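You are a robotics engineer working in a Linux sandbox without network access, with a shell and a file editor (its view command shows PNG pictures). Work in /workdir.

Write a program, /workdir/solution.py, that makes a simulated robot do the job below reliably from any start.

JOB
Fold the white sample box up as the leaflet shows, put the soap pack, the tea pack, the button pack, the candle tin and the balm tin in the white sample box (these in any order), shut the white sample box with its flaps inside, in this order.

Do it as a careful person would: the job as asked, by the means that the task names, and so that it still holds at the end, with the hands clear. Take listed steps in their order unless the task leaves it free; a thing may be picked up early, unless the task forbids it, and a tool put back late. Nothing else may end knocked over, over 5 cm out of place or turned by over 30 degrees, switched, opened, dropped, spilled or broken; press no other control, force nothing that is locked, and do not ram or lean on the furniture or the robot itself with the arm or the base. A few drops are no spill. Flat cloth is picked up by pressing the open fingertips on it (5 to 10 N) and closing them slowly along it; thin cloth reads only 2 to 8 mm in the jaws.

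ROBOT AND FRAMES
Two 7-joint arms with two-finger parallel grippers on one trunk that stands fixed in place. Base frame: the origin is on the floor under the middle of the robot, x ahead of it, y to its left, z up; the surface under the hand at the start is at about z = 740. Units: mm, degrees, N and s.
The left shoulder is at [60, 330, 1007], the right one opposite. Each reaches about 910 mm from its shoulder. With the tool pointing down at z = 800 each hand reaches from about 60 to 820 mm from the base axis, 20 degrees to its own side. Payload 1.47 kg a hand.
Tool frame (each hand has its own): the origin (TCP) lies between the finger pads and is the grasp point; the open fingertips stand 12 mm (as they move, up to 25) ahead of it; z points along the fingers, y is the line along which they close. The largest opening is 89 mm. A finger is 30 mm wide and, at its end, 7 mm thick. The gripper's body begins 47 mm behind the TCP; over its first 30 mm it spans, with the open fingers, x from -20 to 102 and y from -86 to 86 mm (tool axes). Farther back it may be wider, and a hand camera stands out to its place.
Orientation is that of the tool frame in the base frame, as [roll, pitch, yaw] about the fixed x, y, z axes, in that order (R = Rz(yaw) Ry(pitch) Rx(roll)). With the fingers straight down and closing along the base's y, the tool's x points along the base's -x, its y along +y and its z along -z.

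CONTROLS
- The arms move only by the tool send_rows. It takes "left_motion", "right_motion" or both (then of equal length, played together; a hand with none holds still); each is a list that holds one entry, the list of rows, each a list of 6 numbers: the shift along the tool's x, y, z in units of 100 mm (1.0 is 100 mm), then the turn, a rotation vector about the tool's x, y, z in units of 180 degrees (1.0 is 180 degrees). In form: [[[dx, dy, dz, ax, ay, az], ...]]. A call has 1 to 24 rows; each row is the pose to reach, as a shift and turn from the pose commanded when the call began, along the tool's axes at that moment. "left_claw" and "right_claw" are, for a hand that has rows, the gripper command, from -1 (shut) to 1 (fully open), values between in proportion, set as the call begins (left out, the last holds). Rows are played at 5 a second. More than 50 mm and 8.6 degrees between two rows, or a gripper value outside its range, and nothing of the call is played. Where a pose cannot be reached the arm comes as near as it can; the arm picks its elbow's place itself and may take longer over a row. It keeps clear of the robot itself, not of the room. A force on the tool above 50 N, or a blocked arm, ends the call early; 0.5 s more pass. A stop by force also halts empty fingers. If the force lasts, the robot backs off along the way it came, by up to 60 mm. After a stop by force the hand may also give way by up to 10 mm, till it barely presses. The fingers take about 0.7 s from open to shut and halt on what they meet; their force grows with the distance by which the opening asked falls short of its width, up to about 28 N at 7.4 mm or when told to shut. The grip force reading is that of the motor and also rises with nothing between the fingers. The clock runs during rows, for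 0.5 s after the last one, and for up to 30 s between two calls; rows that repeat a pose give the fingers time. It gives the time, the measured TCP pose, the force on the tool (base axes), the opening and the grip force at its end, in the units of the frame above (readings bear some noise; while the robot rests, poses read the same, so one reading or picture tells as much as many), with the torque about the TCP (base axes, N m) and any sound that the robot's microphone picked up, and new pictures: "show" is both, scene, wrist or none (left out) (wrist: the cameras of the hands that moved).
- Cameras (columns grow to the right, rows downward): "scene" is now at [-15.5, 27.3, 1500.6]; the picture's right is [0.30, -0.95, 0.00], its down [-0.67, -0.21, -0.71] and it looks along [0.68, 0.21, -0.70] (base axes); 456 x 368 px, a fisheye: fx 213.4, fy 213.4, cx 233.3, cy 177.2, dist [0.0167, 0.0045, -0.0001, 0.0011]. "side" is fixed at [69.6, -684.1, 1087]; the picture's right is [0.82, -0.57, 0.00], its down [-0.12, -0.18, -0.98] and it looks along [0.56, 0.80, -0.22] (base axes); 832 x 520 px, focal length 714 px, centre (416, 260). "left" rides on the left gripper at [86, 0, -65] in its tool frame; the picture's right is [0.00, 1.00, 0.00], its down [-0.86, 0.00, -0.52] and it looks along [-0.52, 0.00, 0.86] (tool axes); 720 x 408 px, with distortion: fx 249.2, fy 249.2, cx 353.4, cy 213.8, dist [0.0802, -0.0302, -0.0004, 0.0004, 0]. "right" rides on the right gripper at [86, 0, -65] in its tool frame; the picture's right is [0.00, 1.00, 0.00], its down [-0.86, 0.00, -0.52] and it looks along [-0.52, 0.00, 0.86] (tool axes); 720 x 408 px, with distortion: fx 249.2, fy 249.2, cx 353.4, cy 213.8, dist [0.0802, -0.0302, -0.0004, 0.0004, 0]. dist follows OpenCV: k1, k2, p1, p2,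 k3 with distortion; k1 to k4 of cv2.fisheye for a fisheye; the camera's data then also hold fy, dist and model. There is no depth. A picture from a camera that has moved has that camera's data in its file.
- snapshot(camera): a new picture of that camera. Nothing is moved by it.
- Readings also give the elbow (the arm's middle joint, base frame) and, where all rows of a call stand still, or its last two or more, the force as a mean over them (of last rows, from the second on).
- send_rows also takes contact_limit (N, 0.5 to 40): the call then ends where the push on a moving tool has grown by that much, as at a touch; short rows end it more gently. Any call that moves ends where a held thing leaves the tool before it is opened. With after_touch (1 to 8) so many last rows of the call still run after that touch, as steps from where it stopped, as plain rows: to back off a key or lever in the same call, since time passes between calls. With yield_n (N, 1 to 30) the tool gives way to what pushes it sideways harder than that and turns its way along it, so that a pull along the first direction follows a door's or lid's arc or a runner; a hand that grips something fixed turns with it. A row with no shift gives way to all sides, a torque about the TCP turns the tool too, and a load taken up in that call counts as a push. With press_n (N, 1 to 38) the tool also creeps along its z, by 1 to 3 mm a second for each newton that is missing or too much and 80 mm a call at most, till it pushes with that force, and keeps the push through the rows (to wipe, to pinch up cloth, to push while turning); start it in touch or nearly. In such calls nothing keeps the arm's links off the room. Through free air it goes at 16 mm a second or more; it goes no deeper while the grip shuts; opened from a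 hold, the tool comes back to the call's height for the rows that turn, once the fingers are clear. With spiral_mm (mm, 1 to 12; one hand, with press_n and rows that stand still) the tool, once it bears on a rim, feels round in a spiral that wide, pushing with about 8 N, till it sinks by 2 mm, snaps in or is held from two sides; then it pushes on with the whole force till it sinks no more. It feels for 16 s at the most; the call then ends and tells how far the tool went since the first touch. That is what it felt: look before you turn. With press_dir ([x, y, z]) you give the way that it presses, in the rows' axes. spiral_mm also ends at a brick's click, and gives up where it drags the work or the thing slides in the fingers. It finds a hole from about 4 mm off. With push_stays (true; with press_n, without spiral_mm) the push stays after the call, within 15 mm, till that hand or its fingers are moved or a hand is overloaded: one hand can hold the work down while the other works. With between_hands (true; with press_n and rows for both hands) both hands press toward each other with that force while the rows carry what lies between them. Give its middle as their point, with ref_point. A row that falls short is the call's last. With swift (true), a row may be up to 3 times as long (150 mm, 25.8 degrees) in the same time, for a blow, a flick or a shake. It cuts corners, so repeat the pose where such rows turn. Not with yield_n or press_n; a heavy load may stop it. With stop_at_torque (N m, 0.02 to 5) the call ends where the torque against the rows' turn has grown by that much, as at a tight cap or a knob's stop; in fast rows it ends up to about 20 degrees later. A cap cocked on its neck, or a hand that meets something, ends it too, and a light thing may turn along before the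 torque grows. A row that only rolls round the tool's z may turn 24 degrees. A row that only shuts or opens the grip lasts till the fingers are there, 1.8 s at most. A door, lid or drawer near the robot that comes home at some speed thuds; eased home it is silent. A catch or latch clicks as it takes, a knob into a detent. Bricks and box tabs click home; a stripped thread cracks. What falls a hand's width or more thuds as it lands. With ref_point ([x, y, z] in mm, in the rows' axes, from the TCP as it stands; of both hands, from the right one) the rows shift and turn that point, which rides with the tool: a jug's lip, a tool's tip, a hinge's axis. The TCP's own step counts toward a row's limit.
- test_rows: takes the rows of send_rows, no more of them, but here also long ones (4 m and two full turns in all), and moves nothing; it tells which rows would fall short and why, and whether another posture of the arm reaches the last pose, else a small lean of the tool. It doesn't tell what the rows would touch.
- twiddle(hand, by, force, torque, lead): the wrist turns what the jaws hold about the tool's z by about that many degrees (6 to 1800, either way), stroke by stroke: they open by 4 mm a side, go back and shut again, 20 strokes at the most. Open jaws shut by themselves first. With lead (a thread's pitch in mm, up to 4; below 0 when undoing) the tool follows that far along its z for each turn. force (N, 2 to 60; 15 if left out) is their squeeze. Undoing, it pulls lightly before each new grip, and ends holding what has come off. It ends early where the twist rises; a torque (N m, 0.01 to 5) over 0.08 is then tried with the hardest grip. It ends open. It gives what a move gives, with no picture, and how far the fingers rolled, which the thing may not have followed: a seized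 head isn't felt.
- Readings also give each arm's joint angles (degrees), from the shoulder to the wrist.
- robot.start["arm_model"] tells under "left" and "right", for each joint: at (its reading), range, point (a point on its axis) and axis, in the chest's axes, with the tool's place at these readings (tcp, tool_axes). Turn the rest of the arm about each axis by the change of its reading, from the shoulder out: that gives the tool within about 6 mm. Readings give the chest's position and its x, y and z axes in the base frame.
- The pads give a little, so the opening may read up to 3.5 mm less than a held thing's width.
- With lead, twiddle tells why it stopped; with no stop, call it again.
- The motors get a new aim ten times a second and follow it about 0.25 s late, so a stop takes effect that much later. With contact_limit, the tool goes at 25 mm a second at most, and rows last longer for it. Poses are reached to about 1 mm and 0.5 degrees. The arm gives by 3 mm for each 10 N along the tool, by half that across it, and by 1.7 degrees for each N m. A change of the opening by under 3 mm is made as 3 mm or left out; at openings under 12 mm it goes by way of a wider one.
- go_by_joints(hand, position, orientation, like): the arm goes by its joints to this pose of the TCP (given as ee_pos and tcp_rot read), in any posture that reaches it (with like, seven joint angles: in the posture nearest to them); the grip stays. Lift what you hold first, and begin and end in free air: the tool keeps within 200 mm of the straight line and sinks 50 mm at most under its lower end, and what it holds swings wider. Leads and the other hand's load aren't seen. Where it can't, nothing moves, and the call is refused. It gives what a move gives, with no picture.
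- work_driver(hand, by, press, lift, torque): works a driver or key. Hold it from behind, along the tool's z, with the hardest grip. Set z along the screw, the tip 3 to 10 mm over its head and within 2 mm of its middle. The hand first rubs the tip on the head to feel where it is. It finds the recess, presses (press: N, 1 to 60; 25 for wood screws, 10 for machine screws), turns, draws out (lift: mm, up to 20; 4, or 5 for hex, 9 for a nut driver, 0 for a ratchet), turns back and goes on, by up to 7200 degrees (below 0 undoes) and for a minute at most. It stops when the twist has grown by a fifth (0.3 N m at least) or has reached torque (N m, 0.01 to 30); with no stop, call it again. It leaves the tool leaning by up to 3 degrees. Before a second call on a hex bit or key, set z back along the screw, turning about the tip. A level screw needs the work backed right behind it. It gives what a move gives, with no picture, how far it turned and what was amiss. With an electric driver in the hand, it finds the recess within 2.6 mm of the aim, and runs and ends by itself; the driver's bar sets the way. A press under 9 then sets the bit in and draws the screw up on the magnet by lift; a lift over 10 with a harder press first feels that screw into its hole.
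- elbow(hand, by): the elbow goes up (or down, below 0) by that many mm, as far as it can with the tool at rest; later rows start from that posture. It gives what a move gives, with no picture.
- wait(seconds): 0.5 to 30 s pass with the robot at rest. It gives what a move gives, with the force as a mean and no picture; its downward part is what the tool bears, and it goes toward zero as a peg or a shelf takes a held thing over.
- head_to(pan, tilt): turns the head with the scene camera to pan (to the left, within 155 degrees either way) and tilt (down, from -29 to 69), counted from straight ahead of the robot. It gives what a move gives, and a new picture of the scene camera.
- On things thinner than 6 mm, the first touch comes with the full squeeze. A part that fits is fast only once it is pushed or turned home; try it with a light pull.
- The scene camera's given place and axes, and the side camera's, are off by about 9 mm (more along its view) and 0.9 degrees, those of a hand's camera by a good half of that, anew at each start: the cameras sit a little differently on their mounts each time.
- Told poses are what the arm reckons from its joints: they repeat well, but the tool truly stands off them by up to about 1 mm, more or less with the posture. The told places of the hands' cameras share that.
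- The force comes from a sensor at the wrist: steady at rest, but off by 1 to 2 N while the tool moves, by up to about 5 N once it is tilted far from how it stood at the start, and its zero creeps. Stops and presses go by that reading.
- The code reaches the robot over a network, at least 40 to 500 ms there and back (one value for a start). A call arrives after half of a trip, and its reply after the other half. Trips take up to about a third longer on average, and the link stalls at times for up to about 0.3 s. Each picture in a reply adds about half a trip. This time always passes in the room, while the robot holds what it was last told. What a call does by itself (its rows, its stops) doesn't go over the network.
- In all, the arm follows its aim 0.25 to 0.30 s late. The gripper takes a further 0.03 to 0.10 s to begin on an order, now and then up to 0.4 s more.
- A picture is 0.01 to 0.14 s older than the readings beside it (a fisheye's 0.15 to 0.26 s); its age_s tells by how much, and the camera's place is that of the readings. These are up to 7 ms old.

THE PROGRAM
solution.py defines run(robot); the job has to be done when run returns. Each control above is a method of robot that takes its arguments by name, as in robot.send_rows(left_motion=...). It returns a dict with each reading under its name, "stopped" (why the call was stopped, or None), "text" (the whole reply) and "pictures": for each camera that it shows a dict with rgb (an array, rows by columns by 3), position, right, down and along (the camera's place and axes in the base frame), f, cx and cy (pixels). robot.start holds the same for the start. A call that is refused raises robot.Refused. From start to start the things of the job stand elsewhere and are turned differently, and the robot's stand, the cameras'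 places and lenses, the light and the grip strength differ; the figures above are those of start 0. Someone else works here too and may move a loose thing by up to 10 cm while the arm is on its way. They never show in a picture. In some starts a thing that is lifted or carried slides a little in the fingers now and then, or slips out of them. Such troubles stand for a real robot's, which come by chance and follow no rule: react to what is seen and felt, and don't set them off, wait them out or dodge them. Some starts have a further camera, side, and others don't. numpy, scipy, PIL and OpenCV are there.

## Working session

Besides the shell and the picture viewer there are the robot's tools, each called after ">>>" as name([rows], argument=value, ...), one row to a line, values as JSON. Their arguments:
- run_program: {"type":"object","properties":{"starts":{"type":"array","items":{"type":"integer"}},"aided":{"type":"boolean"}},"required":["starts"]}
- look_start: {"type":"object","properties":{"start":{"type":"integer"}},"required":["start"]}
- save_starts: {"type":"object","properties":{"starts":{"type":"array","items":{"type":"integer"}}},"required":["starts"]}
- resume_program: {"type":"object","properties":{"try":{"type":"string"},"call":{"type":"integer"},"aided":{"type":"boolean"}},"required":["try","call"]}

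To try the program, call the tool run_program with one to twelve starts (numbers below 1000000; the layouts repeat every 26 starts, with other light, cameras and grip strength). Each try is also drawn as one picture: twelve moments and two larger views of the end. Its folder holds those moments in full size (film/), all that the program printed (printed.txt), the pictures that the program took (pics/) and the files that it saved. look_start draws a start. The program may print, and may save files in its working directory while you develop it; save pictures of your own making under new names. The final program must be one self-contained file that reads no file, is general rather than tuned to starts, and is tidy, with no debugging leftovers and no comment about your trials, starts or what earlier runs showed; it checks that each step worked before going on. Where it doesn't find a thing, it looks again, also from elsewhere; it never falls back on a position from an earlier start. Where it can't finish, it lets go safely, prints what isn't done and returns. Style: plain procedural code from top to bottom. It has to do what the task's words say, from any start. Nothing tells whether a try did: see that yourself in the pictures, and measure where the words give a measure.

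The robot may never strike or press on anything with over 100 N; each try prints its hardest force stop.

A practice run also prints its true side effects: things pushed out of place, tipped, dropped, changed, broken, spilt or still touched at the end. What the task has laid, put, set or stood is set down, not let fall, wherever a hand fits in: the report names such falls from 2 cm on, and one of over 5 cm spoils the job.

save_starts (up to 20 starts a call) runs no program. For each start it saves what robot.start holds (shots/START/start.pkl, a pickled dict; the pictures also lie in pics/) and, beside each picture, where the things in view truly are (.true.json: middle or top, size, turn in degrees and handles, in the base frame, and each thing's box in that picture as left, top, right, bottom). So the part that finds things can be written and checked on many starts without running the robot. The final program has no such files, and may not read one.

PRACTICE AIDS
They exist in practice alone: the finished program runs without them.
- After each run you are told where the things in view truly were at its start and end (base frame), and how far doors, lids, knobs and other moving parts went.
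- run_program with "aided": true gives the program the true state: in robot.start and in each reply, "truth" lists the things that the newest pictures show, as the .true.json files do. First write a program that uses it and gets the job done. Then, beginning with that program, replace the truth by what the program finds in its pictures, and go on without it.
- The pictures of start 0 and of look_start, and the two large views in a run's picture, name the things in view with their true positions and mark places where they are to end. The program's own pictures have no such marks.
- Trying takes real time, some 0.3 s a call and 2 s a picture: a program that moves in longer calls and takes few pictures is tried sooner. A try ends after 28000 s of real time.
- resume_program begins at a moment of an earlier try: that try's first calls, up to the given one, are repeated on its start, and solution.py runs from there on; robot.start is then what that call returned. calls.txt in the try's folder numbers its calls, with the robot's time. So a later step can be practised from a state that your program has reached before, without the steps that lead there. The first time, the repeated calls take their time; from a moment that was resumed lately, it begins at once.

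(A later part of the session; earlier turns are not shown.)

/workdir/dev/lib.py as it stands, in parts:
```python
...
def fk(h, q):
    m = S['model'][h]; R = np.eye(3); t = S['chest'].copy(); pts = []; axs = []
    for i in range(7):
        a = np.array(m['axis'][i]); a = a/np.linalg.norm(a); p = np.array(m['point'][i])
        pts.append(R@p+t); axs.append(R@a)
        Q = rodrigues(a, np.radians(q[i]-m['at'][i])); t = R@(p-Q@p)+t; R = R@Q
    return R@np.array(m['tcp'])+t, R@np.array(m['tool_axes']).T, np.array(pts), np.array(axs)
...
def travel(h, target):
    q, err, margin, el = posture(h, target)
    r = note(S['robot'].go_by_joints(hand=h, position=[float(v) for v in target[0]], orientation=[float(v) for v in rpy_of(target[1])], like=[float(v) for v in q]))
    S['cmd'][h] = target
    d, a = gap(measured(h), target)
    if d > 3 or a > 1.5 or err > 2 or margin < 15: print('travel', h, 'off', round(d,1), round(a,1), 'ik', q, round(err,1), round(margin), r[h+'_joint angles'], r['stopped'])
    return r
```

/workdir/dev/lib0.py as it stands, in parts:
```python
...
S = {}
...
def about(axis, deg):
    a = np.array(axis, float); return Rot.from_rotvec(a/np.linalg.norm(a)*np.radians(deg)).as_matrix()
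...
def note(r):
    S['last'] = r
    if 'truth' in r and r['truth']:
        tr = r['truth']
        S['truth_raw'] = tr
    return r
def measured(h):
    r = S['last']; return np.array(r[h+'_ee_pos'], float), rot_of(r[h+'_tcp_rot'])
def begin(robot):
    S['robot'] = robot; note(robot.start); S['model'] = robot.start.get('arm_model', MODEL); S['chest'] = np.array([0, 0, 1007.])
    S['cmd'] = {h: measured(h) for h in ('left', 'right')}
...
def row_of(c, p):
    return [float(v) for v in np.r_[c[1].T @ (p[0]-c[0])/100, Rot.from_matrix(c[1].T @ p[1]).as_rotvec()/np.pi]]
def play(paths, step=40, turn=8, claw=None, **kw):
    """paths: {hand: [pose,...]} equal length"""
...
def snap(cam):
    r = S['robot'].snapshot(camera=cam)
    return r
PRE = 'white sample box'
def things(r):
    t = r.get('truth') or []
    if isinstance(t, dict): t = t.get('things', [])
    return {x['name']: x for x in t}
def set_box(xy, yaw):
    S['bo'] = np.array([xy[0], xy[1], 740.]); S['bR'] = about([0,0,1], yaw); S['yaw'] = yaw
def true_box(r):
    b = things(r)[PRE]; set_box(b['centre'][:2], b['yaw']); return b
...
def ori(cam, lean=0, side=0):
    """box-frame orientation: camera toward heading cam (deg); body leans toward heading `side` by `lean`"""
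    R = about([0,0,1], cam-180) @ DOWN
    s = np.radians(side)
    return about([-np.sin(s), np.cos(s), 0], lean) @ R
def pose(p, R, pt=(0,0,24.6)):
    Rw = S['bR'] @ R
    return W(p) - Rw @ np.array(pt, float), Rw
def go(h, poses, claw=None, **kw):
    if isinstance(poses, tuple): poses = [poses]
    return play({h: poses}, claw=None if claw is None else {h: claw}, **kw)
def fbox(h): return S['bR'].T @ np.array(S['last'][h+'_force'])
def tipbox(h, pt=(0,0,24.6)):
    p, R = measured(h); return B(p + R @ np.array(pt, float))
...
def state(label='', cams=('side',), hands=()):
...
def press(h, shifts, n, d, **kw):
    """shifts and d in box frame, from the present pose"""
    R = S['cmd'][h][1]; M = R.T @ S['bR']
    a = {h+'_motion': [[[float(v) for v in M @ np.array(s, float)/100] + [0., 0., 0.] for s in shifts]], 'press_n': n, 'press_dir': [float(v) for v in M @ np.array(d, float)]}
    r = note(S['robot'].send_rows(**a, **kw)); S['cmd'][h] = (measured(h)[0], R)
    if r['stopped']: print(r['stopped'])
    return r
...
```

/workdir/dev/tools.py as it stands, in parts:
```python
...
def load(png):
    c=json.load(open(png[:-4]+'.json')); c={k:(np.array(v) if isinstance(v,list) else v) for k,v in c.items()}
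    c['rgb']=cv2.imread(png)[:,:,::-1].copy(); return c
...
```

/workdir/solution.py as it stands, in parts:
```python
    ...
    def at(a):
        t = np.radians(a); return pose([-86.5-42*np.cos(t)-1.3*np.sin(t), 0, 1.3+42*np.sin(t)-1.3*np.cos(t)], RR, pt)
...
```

View /workdir/v/leaf0.png

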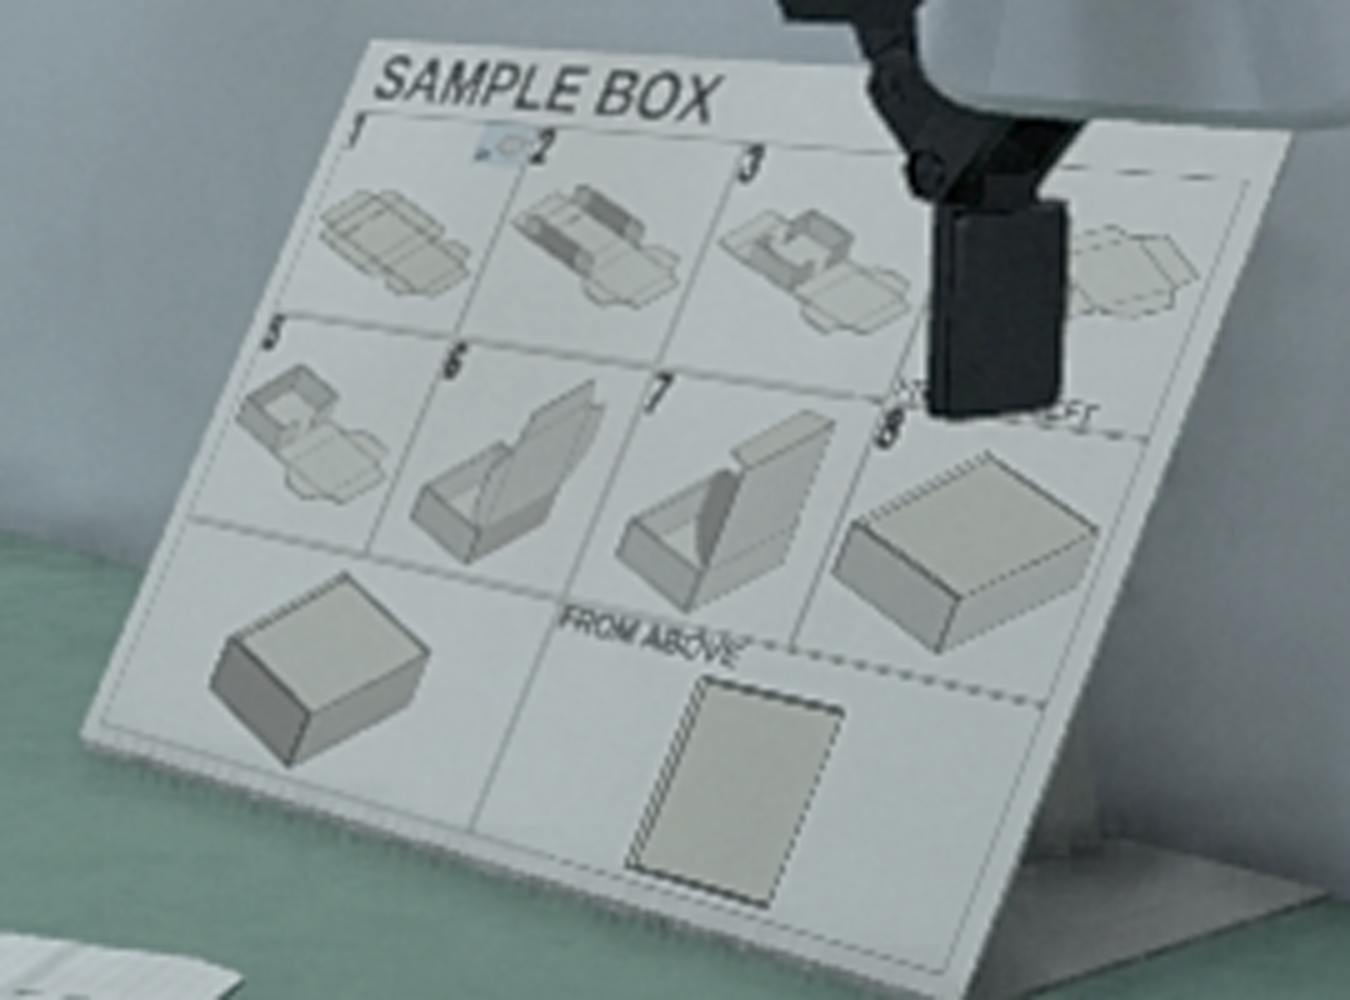

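View /workdir/v/all.png

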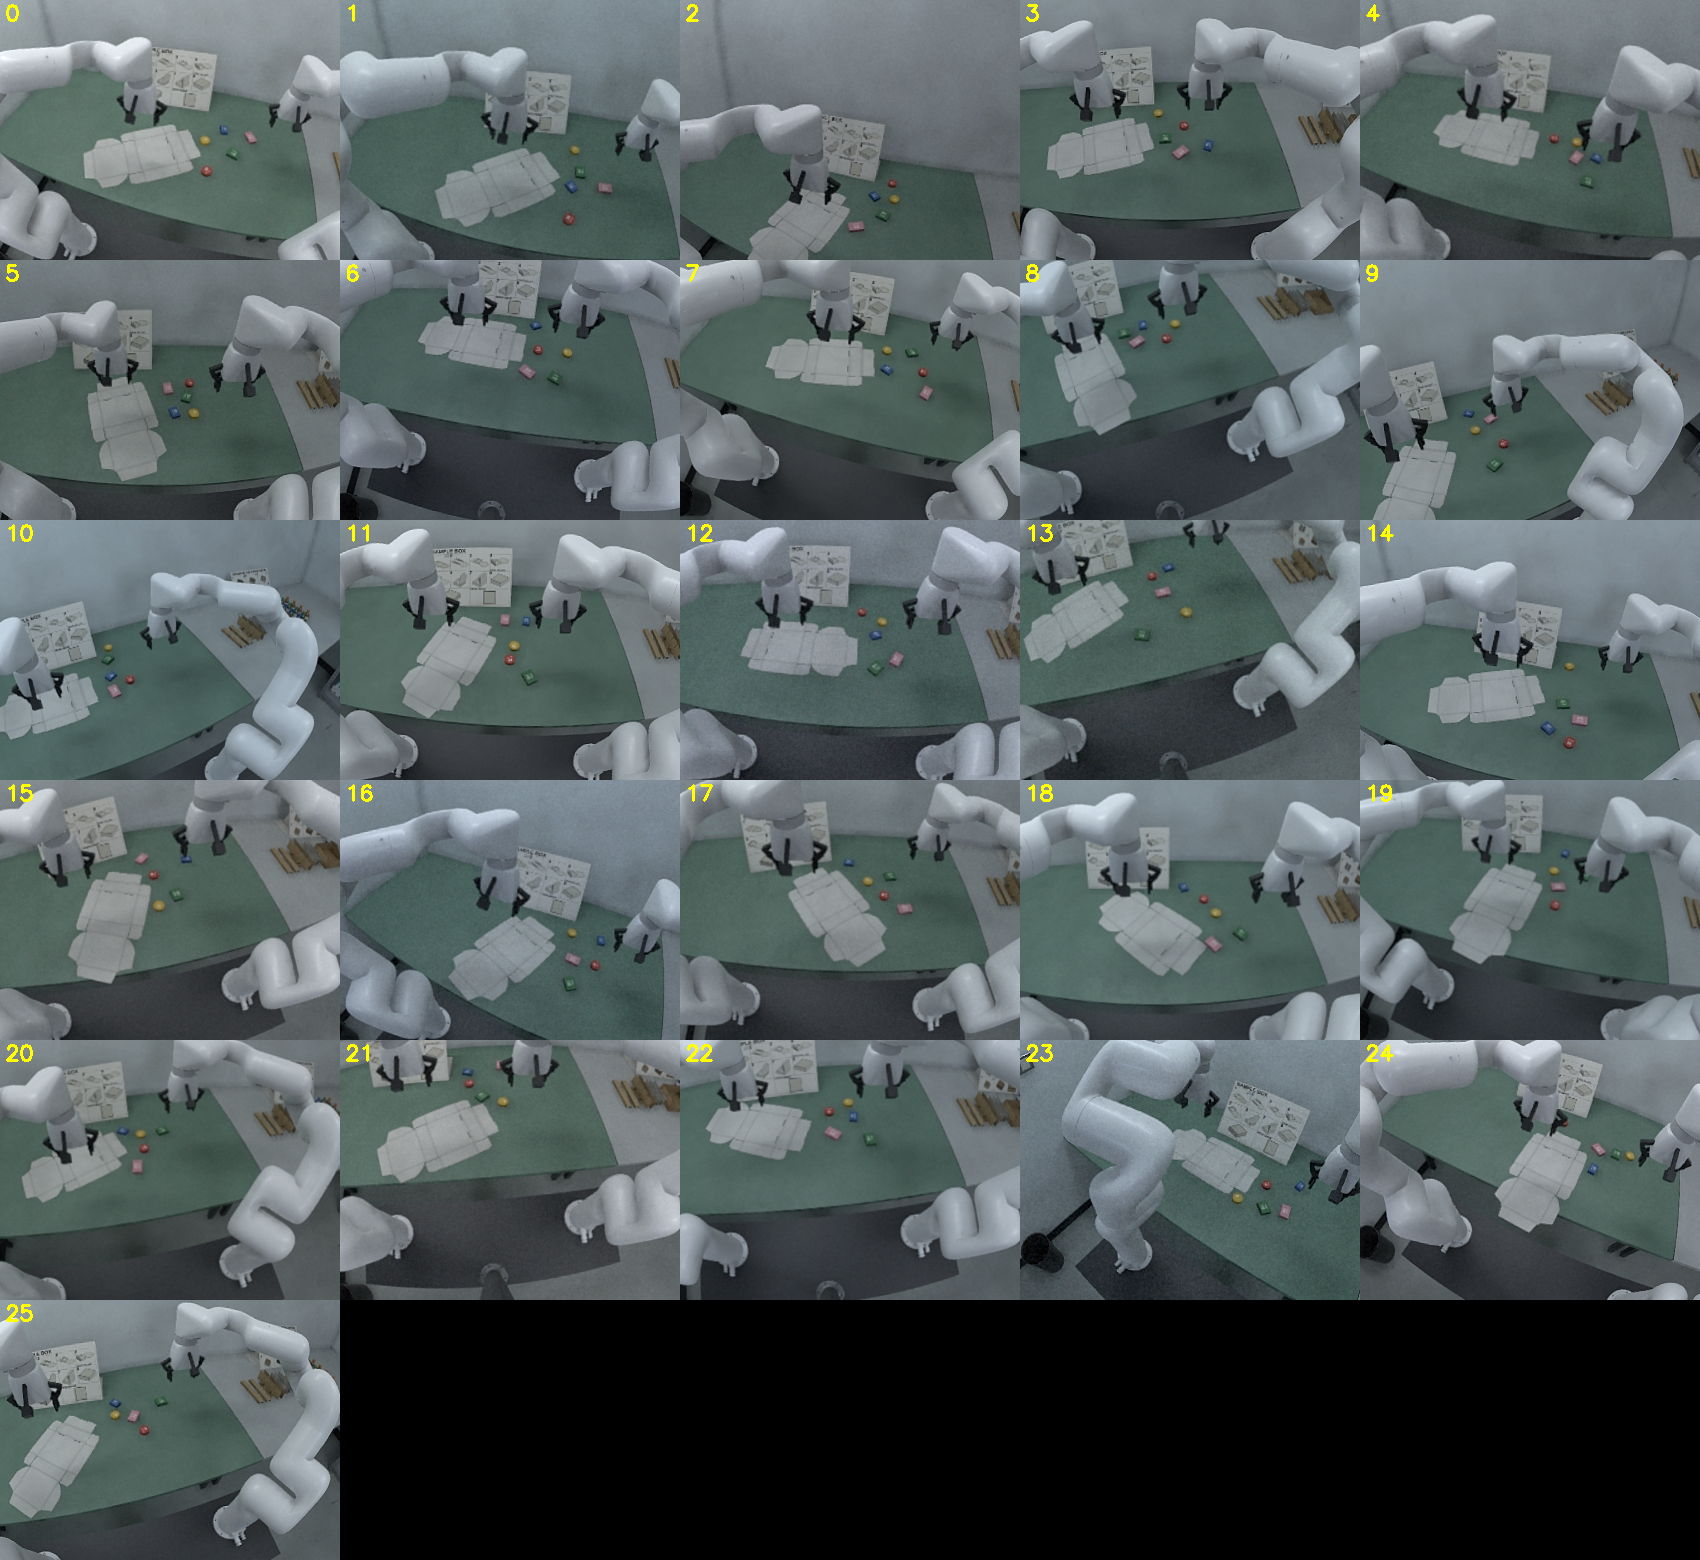

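```bash
cd /workdir/dev; cat > e1.py <<'EOF'
def where(label):
    b = things(snap('scene')).get(PRE) or things(snap('left')).get(PRE)
    print(label, b['centre'], b['yaw'], 'F', np.array(S['last']['left_force'])); set_box(b['centre'][:2], b['yaw'])
def run(robot):
    begin(robot); true_box(robot.start)
    L, Rr = 'left', 'right'
    R0 = about([0,0,1], -S['yaw']) @ ori(-20)
    travel(L, pose([0,20,80], R0))
    go(L, pose([0,20,8], R0), claw=-1)
    press(L, [(0,0,0)]*5, 6, (0,0,-1)); where('pressed')
    d = S['bR'].T @ np.array([-40., 0, 0])
    r = press(L, [d*(i+1)/10 for i in range(10)], 6, (0,0,-1)); where('drag 40 at 6N'); print(tipbox(L))
    d = S['bR'].T @ np.array([0., 40, 0])
    r = press(L, [d*(i+1)/10 for i in range(10)], 12, (0,0,-1)); where('drag 40 y at 12N'); print(tipbox(L))
    R0 = S['bR'].T @ S['cmd'][L][1]
    go(L, pose(tipbox(L)+[0,0,40], R0))
    # edge push at the left wing's outer edge, clockwise
    R1 = ori(-90)
    go(L, pose([-145,215,40], R1)); go(L, pose([-145,215,4], R1))
    press(L, [(0,0,0)]*5, 2, (0,0,-1)); print(tipbox(L))
    for k in range(3):
        c = np.array([0,-80.,0]); p = tipbox(L); R = S['cmd'][L][1]
        rows = []
        for a in np.arange(2, 23, 2):
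            Q = about([0,0,1], -a)
            rows.append(row_of(S['cmd'][L], pose(c+Q@(p-c), Q @ S['bR'].T @ R)))
        r = note(robot.send_rows(left_motion=[rows], press_n=2)); S['cmd'][L] = measured(L)
        where('push'); print(tipbox(L), np.degrees(np.arctan2(*(S['bR'].T@measured(L)[1][:,0])[1::-1])), r['stopped'])
    go(L, pose(tipbox(L)+[0,0,100], S['bR'].T @ S['cmd'][L][1]))
EOF
cat lib0.py kin.py > lib.py; cat lib.py e1.py > ../solution.py
```

```text
(no output)
```

>>> run_program(starts=[16], aided=true)

```text
start 16: the program ran to its end; ended at 24 s after 19 calls; force stops 0; side effects: none; picture: runs/017_start16/film.png
truly, at the start (base frame, mm): white sample box middle [522.0, 226.0, 741.0], turned 71.0 degrees; soap pack middle [562.0, -31.0, 749.0], turned 84.0 degrees; white sample box inside top [520.0, 227.0, 743.0], turned 71.0 degrees; tea pack middle [442.0, -53.0, 749.0], turned 34.0 degrees; button pack middle [729.0, -140.0, 748.0], turned 12.0 degrees; candle tin middle [708.0, 10.0, 749.0], turned 114.0 degrees; balm tin middle [575.0, -137.0, 749.0], turned 24.0 degrees; white sample box back wall middle [425.0, 261.0, 741.0], turned to -0.0 degrees (shut 90.0, open 0.0); white sample box lid middle [332.0, 293.0, 741.0], turned to 0.0 degrees (shut 90.0, open 0.0); white sample box left back ear middle [388.0, 154.0, 741.0], turned to 0.0 degrees (shut 90.0, open 0.0); white sample box left lid wing middle [295.0, 198.0, 741.0], turned to 0.0 degrees (shut 90.0, open 0.0); white sample box right back ear middle [463.0, 367.0, 741.0], turned to 0.0 degrees (shut 90.0, open 0.0); white sample box right lid wing middle [363.0, 391.0, 741.0], turned to 0.0 degrees (shut 90.0, open 0.0); white sample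 box left front ear middle [581.0, 86.0, 741.0], turned to -0.0 degrees (shut 90.0, open 0.0); white sample box left side middle [484.0, 120.0, 741.0], turned to -0.0 degrees (shut 90.0, open 0.0); white sample box lid flap middle [244.0, 324.0, 741.0], turned to 0.0 degrees (shut 90.0, open 0.0)
truly, at the end (base frame, mm): white sample box middle [504.0, 269.0, 742.0], turned 63.0 degrees; soap pack middle [562.0, -31.0, 749.0], turned 84.0 degrees; white sample box inside top [502.0, 269.0, 743.0], turned 63.0 degrees; tea pack middle [442.0, -53.0, 749.0], turned 34.0 degrees; button pack middle [729.0, -140.0, 748.0], turned 12.0 degrees; candle tin middle [708.0, 10.0, 749.0], turned 114.0 degrees; balm tin middle [575.0, -137.0, 749.0], turned 24.0 degrees; white sample box left lid wing middle [275.0, 269.0, 741.0], turned to -0.0 degrees (shut 90.0, open 0.0); white sample box left back ear middle [361.0, 214.0, 742.0], turned to 0.1 degrees (shut 90.0, open 0.0); white sample box lid middle [324.0, 359.0, 742.0], turned to -0.0 degrees (shut 90.0, open 0.0); white sample box lid flap middle [240.0, 401.0, 742.0], turned to 0.0 degrees (shut 90.0, open 0.0); white sample box back wall middle [411.0, 315.0, 742.0], turned to -0.0 degrees (shut 90.0, open 0.0); white sample box left side middle [453.0, 168.0, 742.0], turned to 0.2 degrees (shut 90.0, open 0.0); white sample box right lid wing middle [367.0, 452.0, 742.0], turned to 0.0 degrees (shut 90.0, open 0.0); white sample box right back ear middle [463.0, 416.0, 742.0], turned to 0.1 degrees (shut 90.0, open 0.0); white sample box left front ear middle [545.0, 122.0, 742.0], turned to 0.0 degrees (shut 90.0, open 0.0)
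truly, parts that move: white sample box back wall turns from 90 (shut) to 0 (open) degrees: -0 at the start, -0 to -0 on the way, -0 at the end; white sample box lid turns from 90 (shut) to 0 (open) degrees: 0 at the start, 0 to 0 on the way, -0 at the end; white sample box left back ear turns from 90 (shut) to 0 (open) degrees: 0 at the start, 0 to 0.1 on the way, 0.1 at the end; white sample box left lid wing turns from 90 (shut) to 0 (open) degrees: 0 at the start, 0 to 0 on the way, -0 at the end; white sample box right back ear turns from 90 (shut) to 0 (open) degrees: 0 at the start, 0 to 0.1 on the way, 0.1 at the end; white sample box right lid wing turns from 90 (shut) to 0 (open) degrees: 0 at the start, 0 to 0 on the way, 0 at the end; white sample box left front ear turns from 90 (shut) to 0 (open) degrees: -0 at the start, -0 to -0 on the way, 0 at the end; white sample box left side turns from 90 (shut) to 0 (open) degrees: -0 at the start, -0 to 0.2 on the way, 0.2 at the end
pressed [522.0, 226.0, 741.0] 71.0 F [-1.7  1.2  6.7]
drag 40 at 6N [497.0, 225.0, 741.0] 70.0 F [1.6 0.2 5.9]
[-4.  32.6  2.5]
drag 40 y at 12N [499.0, 257.0, 741.0] 71.0 F [-0.4 -4.9 12.6]
[-0.  36.   2.4]
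[-145.2  214.     0.4]
push [504.0, 269.0, 742.0] 63.0 F [ 0.3 -0.5  1.3]
[-136.1  218.6   -0.5] -91.99999999999999 None
push [504.0, 269.0, 742.0] 63.0 F [-0.2 -0.5  0.3]
[-136.3  218.5   -0.4] -92.0 stopped in row 1 (left hand): the arm was blocked (arm near the robot's body); the commanded pose is now the measured one
push [504.0, 269.0, 742.0] 63.0 F [-0.4 -0.3  0.4]
[-136.3  218.5   -0.4] -92.0 None
```

View /workdir/runs/017_start16/film.png

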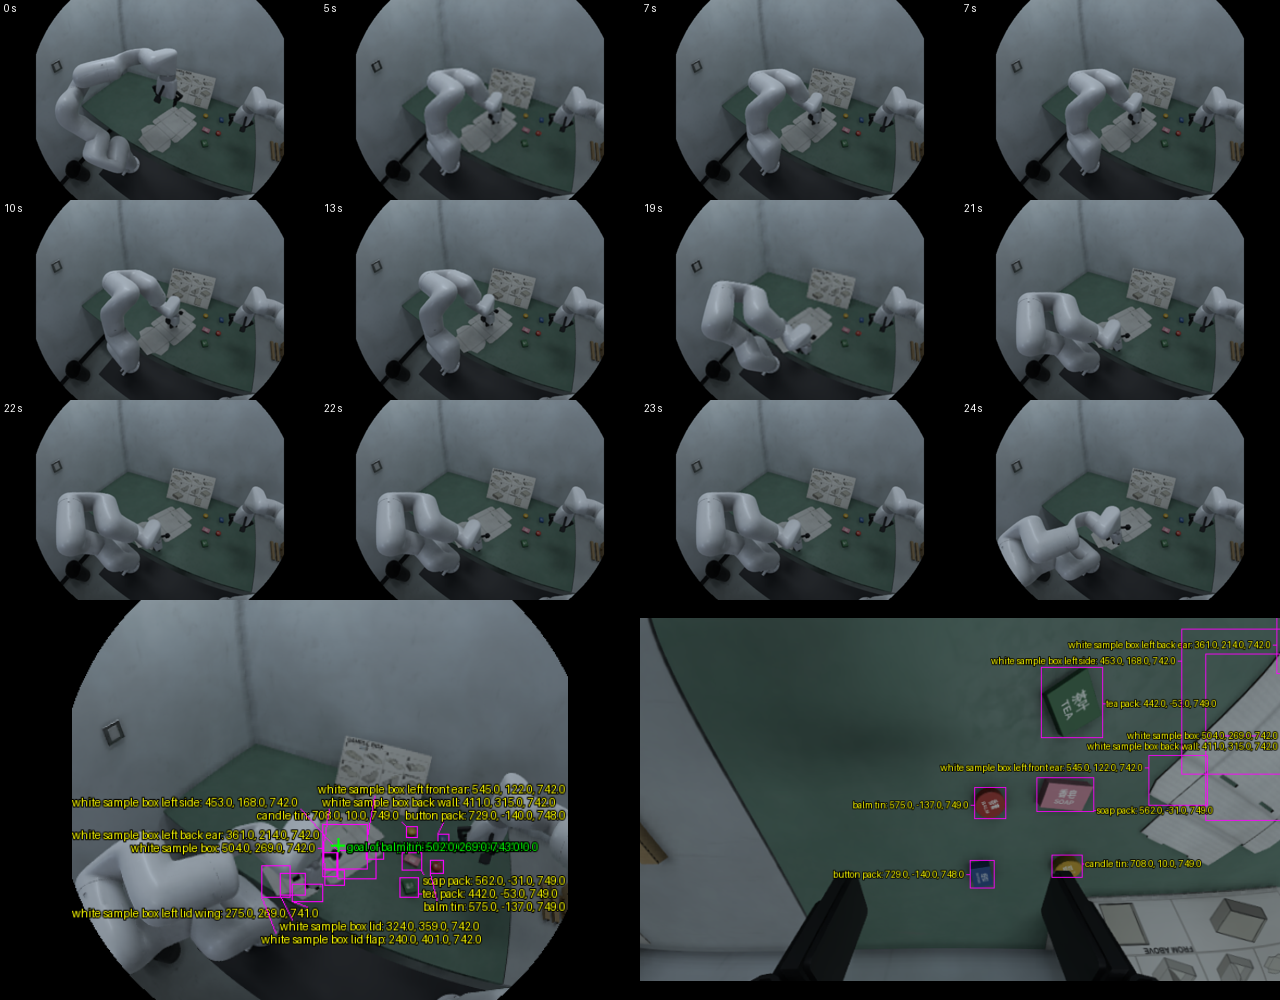

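```bash
cd /workdir; python3 -c "
import json,glob
for s in range(26):
    T={}
    for f in glob.glob('shots/%d/pics/*.true.json'%s):
        for t in json.load(open(f))['things']: T[t['name']]=t
    b=T['white sample box']
    print(s,'box',[int(v) for v in b['centre'][:2]],int(b['yaw']),' '.join('%s(%d,%d)'%(k[:3],*T[k]['centre'][:2]) for k in ('soap pack','tea pack','button pack','candle tin','balm tin') if k in T), 'side' if glob.glob('shots/%d/pics/*side.png'%s) else '')
"
```

```text
0 box [523, 194] 32 soa(717,-232) tea(599,-151) but(734,-95) can(638,-11) bal(478,-43) side
1 box [481, 86] 37 soa(500,-311) tea(569,-201) but(488,-161) can(693,-176) bal(339,-158) side
2 box [526, 308] 76 soa(533,99) tea(625,-1) but(730,57) can(731,-41) bal(840,-19) side
3 box [539, 283] 17 soa(488,-35) tea(567,32) but(523,-159) can(724,69) bal(640,-55) side
4 box [613, 259] -2 soa(567,-116) tea(455,-172) but(583,-210) can(657,-116) bal(656,-7) side
5 box [531, 154] 108 soa(646,-57) tea(596,-143) but(511,-82) can(501,-165) bal(681,-164) side
6 box [603, 156] -3 soa(458,-56) tea(448,-176) but(740,-81) can(592,-233) bal(584,-97) side
7 box [595, 222] 11 soa(522,-216) tea(744,-138) but(601,-28) can(718,-13) bal(634,-198) side
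8 box [548, 175] 103 soa(593,-64) tea(664,-14) but(688,-111) can(647,-259) bal(572,-194) side
9 box [518, 163] 64 soa(719,-222) tea(461,-155) but(798,-128) can(672,-130) bal(550,-227) side
10 box [628, 168] 2 soa(575,-106) tea(785,-136) but(669,-118) can(871,-163) bal(611,-195) side
11 box [520, 192] 68 soa(701,-16) tea(396,-119) but(701,-120) can(546,-59) bal(475,-40) side
12 box [534, 253] 178 soa(481,-228) tea(437,-138) but(608,-148) can(691,-184) bal(751,-89) side
13 box [572, 226] 23 soa(571,-132) tea(385,-4) but(723,-194) can(442,-200) bal(685,-106) side
14 box [556, 205] 22 soa(476,-149) tea(551,-76) but(422,-25) can(785,-98) bal(370,-113) side
15 box [492, 57] 69 soa(739,-103) tea(492,-211) but(691,-318) can(449,-125) bal(621,-138) side
16 box [522, 226] 71 soa(562,-31) tea(442,-53) but(729,-140) can(708,10) bal(575,-137) side
17 box [512, 49] 124 soa(468,-284) tea(658,-243) but(744,-45) can(620,-132) bal(538,-200) side
18 box [491, 38] -40 soa(433,-183) tea(479,-310) but(763,-80) can(593,-217) bal(681,-173) side
19 box [512, 206] 79 soa(614,-22) tea(721,-146) but(856,-35) can(710,9) bal(511,-23) side
20 box [644, 177] 21 soa(541,-59) tea(739,-214) but(777,-21) can(733,-104) bal(639,-105) side
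21 box [454, 133] 20 soa(844,-119) tea(633,-15) but(807,49) can(589,-104) bal(720,42) side
22 box [576, 212] -20 soa(505,-79) tea(462,-229) but(590,-180) can(677,-170) bal(630,-75) side
23 box [630, 327] -2 soa(554,-50) tea(517,39) but(732,-71) can(493,156) bal(636,77) side
24 box [506, 137] 87 soa(679,-45) tea(696,-135) but(558,-48) can(718,-206) bal(768,165) side
25 box [548, 235] 52 soa(640,-122) tea(702,-276) but(755,-52) can(672,-39) bal(548,-148) side
```

```bash
cd /workdir/dev; cat >> kin.py <<'EOF'
STIFF = np.array([587, 972, 1e9, 930, 3700, 780, 1e9])*1000
def comp(h):
    p, R, pts, axs = fk(h, S['last'][h+'_joint angles'])
    J = np.cross(axs, p-pts).T
    return J @ np.diag(1/STIFF) @ J.T + np.eye(3)/4.0
def pin(h, n=30, rows=6):
    """press straight down with n newtons, and keep it"""
    d = comp(h) @ np.array([0, 0, -1.]); d /= np.linalg.norm(d); R = S['cmd'][h][1]
    for f, k in ((3, 4), (n, rows)):
        dd = np.array([0,0,-1.]) if f == 3 else d
        r = note(S['robot'].send_rows(**{h+'_motion': [[[0.]*6]*k]}, press_n=float(f*-dd[2]), push_stays=True, press_dir=[float(v) for v in R.T @ dd]))
    S['cmd'][h] = (measured(h)[0] - comp(h) @ np.array(r[h+'_force']), R)
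    return r
def rbox(h): return S['bR'].T @ S['cmd'][h][1]
def up(h, z, step=30):
    p = tipbox(h); return go(h, pose([p[0], p[1], z], rbox(h)), step=step)
def where(label=None):
    b = things(snap('scene')).get(PRE) or things(snap('left')).get(PRE) or things(snap('right')).get(PRE)
    if label: print(label, b['centre'], b['yaw'])
    set_box(b['centre'][:2], b['yaw'])
L, Rr = 'left', 'right'
EOF
cat > st1.py <<'EOF'
def drag(h, goal):
    for k in range(4):
        d = np.r_[goal - S['bo'][:2], 0]
        if np.linalg.norm(d) < 8: break
        R0 = S['bR'].T @ ori(-20)
        (travel if k == 0 else go)(h, pose([0,10,30], R0))
        go(h, pose([0,10,7], R0), claw=-1)
        press(h, [(0,0,0)]*5, 12, (0,0,-1))
        d = S['bR'].T @ d; n = np.linalg.norm(d); d *= (n*1.03+6)/n
        m = int(min(24, max(6, n/6)))
        press(h, [d*(i+1)/m for i in range(m)], 12, (0,0,-1)); up(h, 30); where('drag')
def frame(out, at):
    """hinge frame: u outward, z up"""
    o = np.array([np.cos(np.radians(out)), np.sin(np.radians(out)), 0])
    return lambda u, z: np.array([at[0], at[1], 0.]) + o*u + [0, 0, z], o
PT = (-15, 0, 24.6)
def edge_lift(h, out, at, length, n, upto=52):
    P, o = frame(out, at); R = ori(out)
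    go(h, pose(P(length+4, 4), R, PT), step=20)
    press(h, [(0,0,0)]*5, 3, (0,0,-1)); z0 = tipbox(h, PT)
    press(h, [(0,0,0)]*6, n, -o); z1 = tipbox(h, PT)
    press(h, [-o*length*(1-np.cos(t)) + [0,0,2+length*np.sin(t)] for t in np.radians(np.linspace(upto/13, upto, 13))], n, -o)
    print('  lift', z0, z1, tipbox(h, PT), fbox(h))
def fold_arc(h, out, at, r, a0, a1):
    P, o = frame(out, at); R = ori(out)
    def f(a):
        t = np.radians(a); return pose(P(r*np.cos(t)+1.3*np.sin(t), 1.3+r*np.sin(t)-1.3*np.cos(t)), R, PT)
    return go(h, [f(a) for a in np.linspace(a0, a1, int(abs(a1-a0)/7)+2)])
def side(worker, holder, s):
    out = 0 if s > 0 else 180
    P, o = frame(out, (86.5*s, 0))
    play({holder: [pose([-58*s,0,7], ori(out+180))], worker: [pose(P(62, 30), ori(out), PT)]}, step=25, claw={L:-1, Rr:-1})
    pin(holder, 32); state('pinned', (worker,), hands=(holder,))
    edge_lift(worker, out, (86.5*s, 0), 53.3, 14); state('lifted', (worker,), hands=(holder, worker))
    fold_arc(worker, out, (86.5*s, 0), 42, 75, 132); note(S['robot'].wait(seconds=10)); state('over', (worker,), hands=(holder, worker))
    fold_arc(worker, out, (86.5*s, 0), 42, 132, 60); state('free', (worker,), hands=(holder, worker))
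    play({holder: [pose([-58*s,0,75], ori(out+180))], worker: [pose(P(45, 75), ori(out), PT)]}, step=25)
    where('box')
def ear(worker, holder, sx, sy, cam, amax=150):
    hinge = np.array([88.5*sx, 73.2*sy, 0])
    def f(a, z=15):
        t = np.radians(a); e = np.array([-sx*np.sin(t), sy*np.cos(t), 0]); n = np.array([sx*np.cos(t), sy*np.sin(t), 0])
        return pose(hinge + 40*e + 15.5*n + [0,0,z], ori(cam))
    go(worker, [f(-30, 75), f(-30)])
    go(worker, [f(a) for a in np.arange(-20, amax+1, 10)]); note(S['robot'].wait(seconds=6)); state('ear', (worker,), hands=(holder, worker))
    go(worker, [f(a) for a in np.arange(amax-10, 50, -10)]+[f(60, 75)]); state('free', (worker,))
EOF
cat > e1.py <<'EOF'
def run(robot):
    begin(robot); true_box(robot.start)
    drag(L, np.array([465., 110.]))
    up(L, 80)
    travel(L, pose([-165,0,80], ori(180))); travel(Rr, pose([58,0,80], ori(0)))
    side(L, Rr, -1)
    play({L: [pose([-58,0,75], ori(180))], Rr: [pose([165,0,75], ori(0))]})
    side(Rr, L, 1)
EOF
cat lib0.py kin.py > lib.py; cat lib.py st1.py e1.py > ../solution.py
```

```text
(no output)
```

>>> run_program(starts=[4], aided=true)

```text
start 4: the program ran to its end; ended at 123 s after 54 calls; force stops 0; side effects: none; picture: runs/018_start4/film.png
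truly, at the start (base frame, mm): white sample box middle [613.0, 259.0, 741.0], turned -2.0 degrees; soap pack middle [567.0, -116.0, 749.0], turned -28.0 degrees; white sample box inside top [613.0, 260.0, 743.0], turned -2.0 degrees; tea pack middle [455.0, -172.0, 749.0], turned 81.0 degrees; button pack middle [583.0, -210.0, 748.0], turned -110.0 degrees; candle tin middle [657.0, -116.0, 749.0], turned 23.0 degrees; balm tin middle [656.0, -7.0, 749.0], turned 13.0 degrees; white sample box left front ear middle [497.0, 159.0, 741.0], turned to -0.0 degrees (shut 90.0, open 0.0); white sample box left side middle [500.0, 262.0, 741.0], turned to -0.0 degrees (shut 90.0, open 0.0); white sample box left back ear middle [503.0, 364.0, 741.0], turned to 0.0 degrees (shut 90.0, open 0.0); white sample box front wall middle [610.0, 156.0, 741.0], turned to -0.0 degrees (shut 90.0, open 0.0); white sample box wall top middle [609.0, 126.0, 741.0], turned to -0.0 degrees (shut 90.0, open 0.0); white sample box inner wall middle [608.0, 96.0, 741.0], turned to -0.0 degrees (shut 90.0, open 0.0); white sample box back wall middle [616.0, 362.0, 741.0], turned to -0.0 degrees (shut 90.0, open 0.0); white sample box left lid wing middle [516.0, 466.0, 741.0], turned to 0.0 degrees (shut 90.0, open 0.0)
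truly, at the end (base frame, mm): white sample box middle [462.0, 107.0, 741.0], turned -10.0 degrees; soap pack middle [567.0, -116.0, 749.0], turned -28.0 degrees; white sample box inside top [462.0, 109.0, 743.0], turned -10.0 degrees; tea pack middle [455.0, -172.0, 749.0], turned 81.0 degrees; button pack middle [583.0, -210.0, 748.0], turned -110.0 degrees; candle tin middle [657.0, -116.0, 749.0], turned 23.0 degrees; balm tin middle [656.0, -7.0, 749.0], turned 13.0 degrees; white sample box left side middle [371.0, 123.0, 768.0], turned to 78.7 degrees (shut 90.0, open 0.0); white sample box right side middle [552.0, 91.0, 768.0], turned to 79.4 degrees (shut 90.0, open 0.0); white sample box left front ear middle [354.0, 22.0, 767.0], turned to 0.0 degrees (shut 90.0, open 0.0); white sample box left back ear middle [389.0, 224.0, 767.0], turned to -0.1 degrees (shut 90.0, open 0.0); white sample box right back ear middle [569.0, 192.0, 768.0], turned to -0.2 degrees (shut 90.0, open 0.0); white sample box right front ear middle [534.0, -10.0, 768.0], turned to -0.0 degrees (shut 90.0, open 0.0); white sample box front wall middle [444.0, 5.0, 742.0], turned to 0.0 degrees (shut 90.0, open 0.0); white sample box back wall middle [479.0, 209.0, 742.0], turned to 0.0 degrees (shut 90.0, open 0.0); white sample box wall top middle [439.0, -24.0, 742.0], turned to 0.0 degrees (shut 90.0, open 0.0)
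truly, parts that move: white sample box left front ear turns from 90 (shut) to 0 (open) degrees: -0 at the start, -0 to -0 on the way, 0 at the end; white sample box left side turns from 90 (shut) to 0 (open) degrees: -0 at the start, -0 to 133.1 on the way, 78.7 at the end; white sample box left back ear turns from 90 (shut) to 0 (open) degrees: 0 at the start, -0.1 to 0.3 on the way, -0.1 at the end; white sample box front wall turns from 90 (shut) to 0 (open) degrees: -0 at the start, -0 to -0 on the way, 0 at the end; white sample box wall top turns from 90 (shut) to 0 (open) degrees: -0 at the start, -0 to -0 on the way, 0 at the end; white sample box inner wall turns from 90 (shut) to 0 (open) degrees: -0 at the start, -0 to -0 on the way, 0 at the end; white sample box back wall turns from 90 (shut) to 0 (open) degrees: -0 at the start, -0 to 0.2 on the way, 0 at the end; white sample box left lid wing turns from 90 (shut) to 0 (open) degrees: 0 at the start, 0 to 0.1 on the way, 0.1 at the end
drag [506.0, 138.0, 741.0] -7.0
drag [475.0, 113.0, 741.0] -8.0
drag [467.0, 109.0, 742.0] -9.0
pinned |  | box [0. 0. 1.] 0 tilt 0 ?IW,LID,LW,RW,FL r [58.1  0.6  2.1] F[ 0.6 -1.7 30.2]
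  lift [-143.9   -0.6   -0.1] [-139.2    0.1   -0.3] [-117.5    1.1   42.1] [-6.2  1.7  2.3]
lifted | LS=55 | box [1. 0. 1.] 0 tilt 0 ?IW,LID,LW,RW,FL r [59.   0.7  2.1] F[ 1.7 -1.1 30.7] l [-132.5    1.    42.2] F[-6.2  1.7  2.3]
over | LS=133 | box [1. 0. 1.] 0 tilt 0 ?IW,LID,LW,RW,FL r [59.1  0.8  2.1] F[ 1.7 -1.  30.7] l [-72.2  -1.3  33.4] F[-2.8  0.9  0.9]
free | LS=79 | box [1. 0. 1.] 0 tilt 0 ?IW,LID,LW,RW,FL r [59.1  0.8  2.1] F[ 1.6 -1.3 30.7] l [-120.7   -0.4   37.2] F[-0.3  0.7  0.3]
box [464.0, 106.0, 741.0] -9.0
pinned | LS=79 | box [0. 0. 1.] 0 tilt 0 ?IW,LID,LW,RW,FL l [-57.1  -0.6   2.4] F[-2.6 -1.  33.6]
  lift [144.8  -0.3  -0.6] [139.2  -1.7   1. ] [109.8  -1.8  43.5] [ 5.  -0.2  2.5]
lifted | LS=79 RS=65 | box [-1. -1.  1.] -1 tilt 0 ?IW,LID,LW,RW,FL l [-57.8  -1.1   2.2] F[-3.7 -0.9 34.5] r [124.8  -1.8  43.6] F[ 5.  -0.2  2.5]
over | LS=79 RS=134 | box [-1. -0.  1.] -1 tilt 0 ?IW,LID,LW,RW,FL l [-57.7  -1.    2.2] F[-3.7 -1.  34.5] r [73.1  0.3 32.1] F[ 3. -0.  1.]
free | LS=79 RS=80 | box [-1. -0.  1.] -1 tilt 0 ?IW,LID,LW,RW,FL l [-57.7  -1.    2.2] F[-3.5 -0.9 33.8] r [120.    1.2  35.1] F[0.  0.  0.2]
box [462.0, 107.0, 741.0] -10.0
```

```bash
cd /workdir/dev; cat >> st1.py <<'EOF'
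def ears():
    play({L: [pose([-58,0,90], ori(180))], Rr: [pose([150,-60,90], ori(0))]})
    go(Rr, pose([120,-120,90], ori(-90)))
    travel(L, pose([-110,110,90], ori(90)))
    for worker, holder, sy in ((L, Rr, 1), (Rr, L, -1)):
        for sx in ((-1, 1) if sy > 0 else (1, -1)):
            play({holder: [pose([-55*sx,-40*sy,90], ori(-90*sy))], worker: [pose([115*sx,100*sy,90], ori(90*sy))]})
            go(holder, pose([-55*sx,-40*sy,7], ori(-90*sy)), step=25); pin(holder, 20)
            ear(worker, holder, sx, sy, 90*sy)
            up(holder, 90)
    where('box')
EOF
cat > e1.py <<'EOF'
def run(robot):
    begin(robot); where('box')
    ears()
EOF
cat lib.py st1.py e1.py > ../solution.py
```

```text
(no output)
```

>>> resume_program(try="018_start4", call=54, aided=true)

```text
start 4: the program ran to its end; ended at 248 s after 49 calls; force stops 0; side effects: none; picture: runs/019_start4/film.png
truly, at the start (base frame, mm): white sample box middle [613.0, 259.0, 741.0], turned -2.0 degrees; soap pack middle [567.0, -116.0, 749.0], turned -28.0 degrees; white sample box inside top [613.0, 260.0, 743.0], turned -2.0 degrees; tea pack middle [455.0, -172.0, 749.0], turned 81.0 degrees; button pack middle [583.0, -210.0, 748.0], turned -110.0 degrees; candle tin middle [657.0, -116.0, 749.0], turned 23.0 degrees; balm tin middle [656.0, -7.0, 749.0], turned 13.0 degrees; white sample box left front ear middle [497.0, 159.0, 741.0], turned to -0.0 degrees (shut 90.0, open 0.0); white sample box left side middle [500.0, 262.0, 741.0], turned to -0.0 degrees (shut 90.0, open 0.0); white sample box left back ear middle [503.0, 364.0, 741.0], turned to 0.0 degrees (shut 90.0, open 0.0); white sample box front wall middle [610.0, 156.0, 741.0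], turned to -0.0 degrees (shut 90.0, open 0.0); white sample box wall top middle [609.0, 126.0, 741.0], turned to -0.0 degrees (shut 90.0, open 0.0); white sample box inner wall middle [608.0, 96.0, 741.0], turned to -0.0 degrees (shut 90.0, open 0.0); white sample box back wall middle [616.0, 362.0, 741.0], turned to -0.0 degrees (shut 90.0, open 0.0); white sample box left lid wing middle [516.0, 466.0, 741.0], turned to 0.0 degrees (shut 90.0, open 0.0)
truly, at the end (base frame, mm): white sample box middle [457.0, 107.0, 741.0], turned -10.0 degrees; soap pack middle [567.0, -116.0, 749.0], turned -28.0 degrees; white sample box inside top [457.0, 108.0, 743.0], turned -10.0 degrees; tea pack middle [455.0, -172.0, 749.0], turned 81.0 degrees; button pack middle [583.0, -210.0, 748.0], turned -110.0 degrees; candle tin middle [657.0, -116.0, 749.0], turned 23.0 degrees; balm tin middle [656.0, -7.0, 749.0], turned 13.0 degrees; white sample box left front ear middle [381.0, 44.0, 774.0], turned to 86.9 degrees (shut 90.0, open 0.0); white sample box right back ear middle [533.0, 169.0, 774.0], turned to 87.3 degrees (shut 90.0, open 0.0); white sample box right side middle [548.0, 91.0, 767.0], turned to 76.6 degrees (shut 90.0, open 0.0); white sample box front wall middle [439.0, 5.0, 742.0], turned to 0.0 degrees (shut 90.0, open 0.0); white sample box wall top middle [434.0, -25.0, 742.0], turned to -0.0 degrees (shut 90.0, open 0.0); white sample box inner wall middle [429.0, -54.0, 742.0], turned to -0.0 degrees (shut 90.0, open 0.0); white sample box left side middle [365.0, 123.0, 767.0], turned to 76.6 degrees (shut 90.0, open 0.0); white sample box right front ear middle [507.0, 23.0, 774.0], turned to 88.7 degrees (shut 90.0, open 0.0); white sample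 box back wall middle [475.0, 208.0, 742.0], turned to 0.0 degrees (shut 90.0, open 0.0)
truly, parts that move: white sample box left front ear turns from 90 (shut) to 0 (open) degrees: -0 at the start, -0 to 147.4 on the way, 86.9 at the end; white sample box left side turns from 90 (shut) to 0 (open) degrees: -0 at the start, -0 to 133.1 on the way, 76.6 at the end; white sample box left back ear turns from 90 (shut) to 0 (open) degrees: 0 at the start, -0.1 to 147.8 on the way, 87.1 at the end; white sample box front wall turns from 90 (shut) to 0 (open) degrees: -0 at the start, -0 to -0 on the way, 0 at the end; white sample box wall top turns from 90 (shut) to 0 (open) degrees: -0 at the start, -0 to -0 on the way, -0 at the end; white sample box inner wall turns from 90 (shut) to 0 (open) degrees: -0 at the start, -0 to -0 on the way, -0 at the end; white sample box back wall turns from 90 (shut) to 0 (open) degrees: -0 at the start, -0 to 0.2 on the way, 0 at the end; white sample box left lid wing turns from 90 (shut) to 0 (open) degrees: 0 at the start, 0 to 0.1 on the way, 0.1 at the end
box [462.0, 107.0, 741.0] -10.0
ear | LS=77 RS=79 LB=148 | box [0. 0. 1.] 0 tilt 0 ?LF,LID,LW,RW,FL r [ 54.5 -38.8   2.1] F[-0.7 -0.4 19.7] l [-55.4  46.   15.3] F[0.3 0.6 0.1]
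free | LS=77 RS=79 LB=87 | box [0. 0. 1.] 0 tilt 0 ?LF,RB,LID,RW,FL 
ear | LS=77 RS=76 LB=87 RB=148 | box [-1. -1.  1.] 0 tilt 0 ?RF,LID,LW,RW,FL r [-54.6 -38.8   2.3] F[-0.2  0.3 19.3] l [55.2 47.1 15. ] F[-0.5  0.7  0. ]
free | LS=77 RS=76 LB=87 RB=87 | box [-1. -1.  1.] 0 tilt 0 ?RF,LID,LW,RW,FL 
ear | LS=77 RS=77 RF=150 LB=87 RB=87 | box [-2. -2.  1.] 0 tilt 0 ?LF,LID,LW,RW,FL l [-54.8  40.5   2.3] F[-2.2  0.9 21.6] r [ 54.8 -46.3  15. ] F[-0.3 -0.2  0.5]
free | LS=77 RS=77 RF=89 LB=87 RB=87 | box [-2. -2.  1.] 0 tilt 0 ?LF,LID,LW,RW,FL 
ear | LS=77 RS=77 LF=147 RF=89 LB=87 RB=87 | box [-3. -2.  1.] 0 tilt 0 ?IW,LID,LW,RW,FL l [55.5 39.3  2.2] F[-0.8 -0.  20.2] r [-55.1 -45.8  15.4] F[0.3 0.2 0.2]
free | RS=77 LF=87 RF=89 LB=87 RB=87 | box [-3. -2.  1.] 0 tilt 0 ?LS,LID,LW,RW,FL 
box [457.0, 107.0, 741.0] -10.0
```

```bash
cd /workdir/dev; cat > e1.py <<'EOF'
def run(robot):
    begin(robot); where('box')
    play({L: [pose([0,45,90], ori(90))], Rr: [pose([0,-200,75], ori(-90), PT)]})
    go(L, pose([0,45,7], ori(90)), step=25); pin(L, 28)
    edge_lift(Rr, -90, (0,-76.5), 112, 8, 45); state('lifted', ('right',), hands=(L, Rr))
    R = ori(-90)
    for a in (60, 75, 90):
        t = np.radians(a)
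        go(Rr, pose([0, -77.8-112*np.cos(t), 112*np.sin(t)-14], R, PT), step=8); state(a, ('right',), hands=(Rr,))
    for a in (15, 30, 45, 60, 75, 90, 105):
        t = np.radians(a)
        go(Rr, pose([0, -76.5+44*np.sin(t)-1.3*np.cos(t), 54.5+44*np.cos(t)+1.3*np.sin(t)], R, PT), step=6); state(a, ('right',), hands=(Rr,))
    snap('side')
EOF
cat lib.py st1.py e1.py > ../solution.py; tail -1 ../runs/019_start4/calls.txt
```

```text
103 247.1 s snapshot
```

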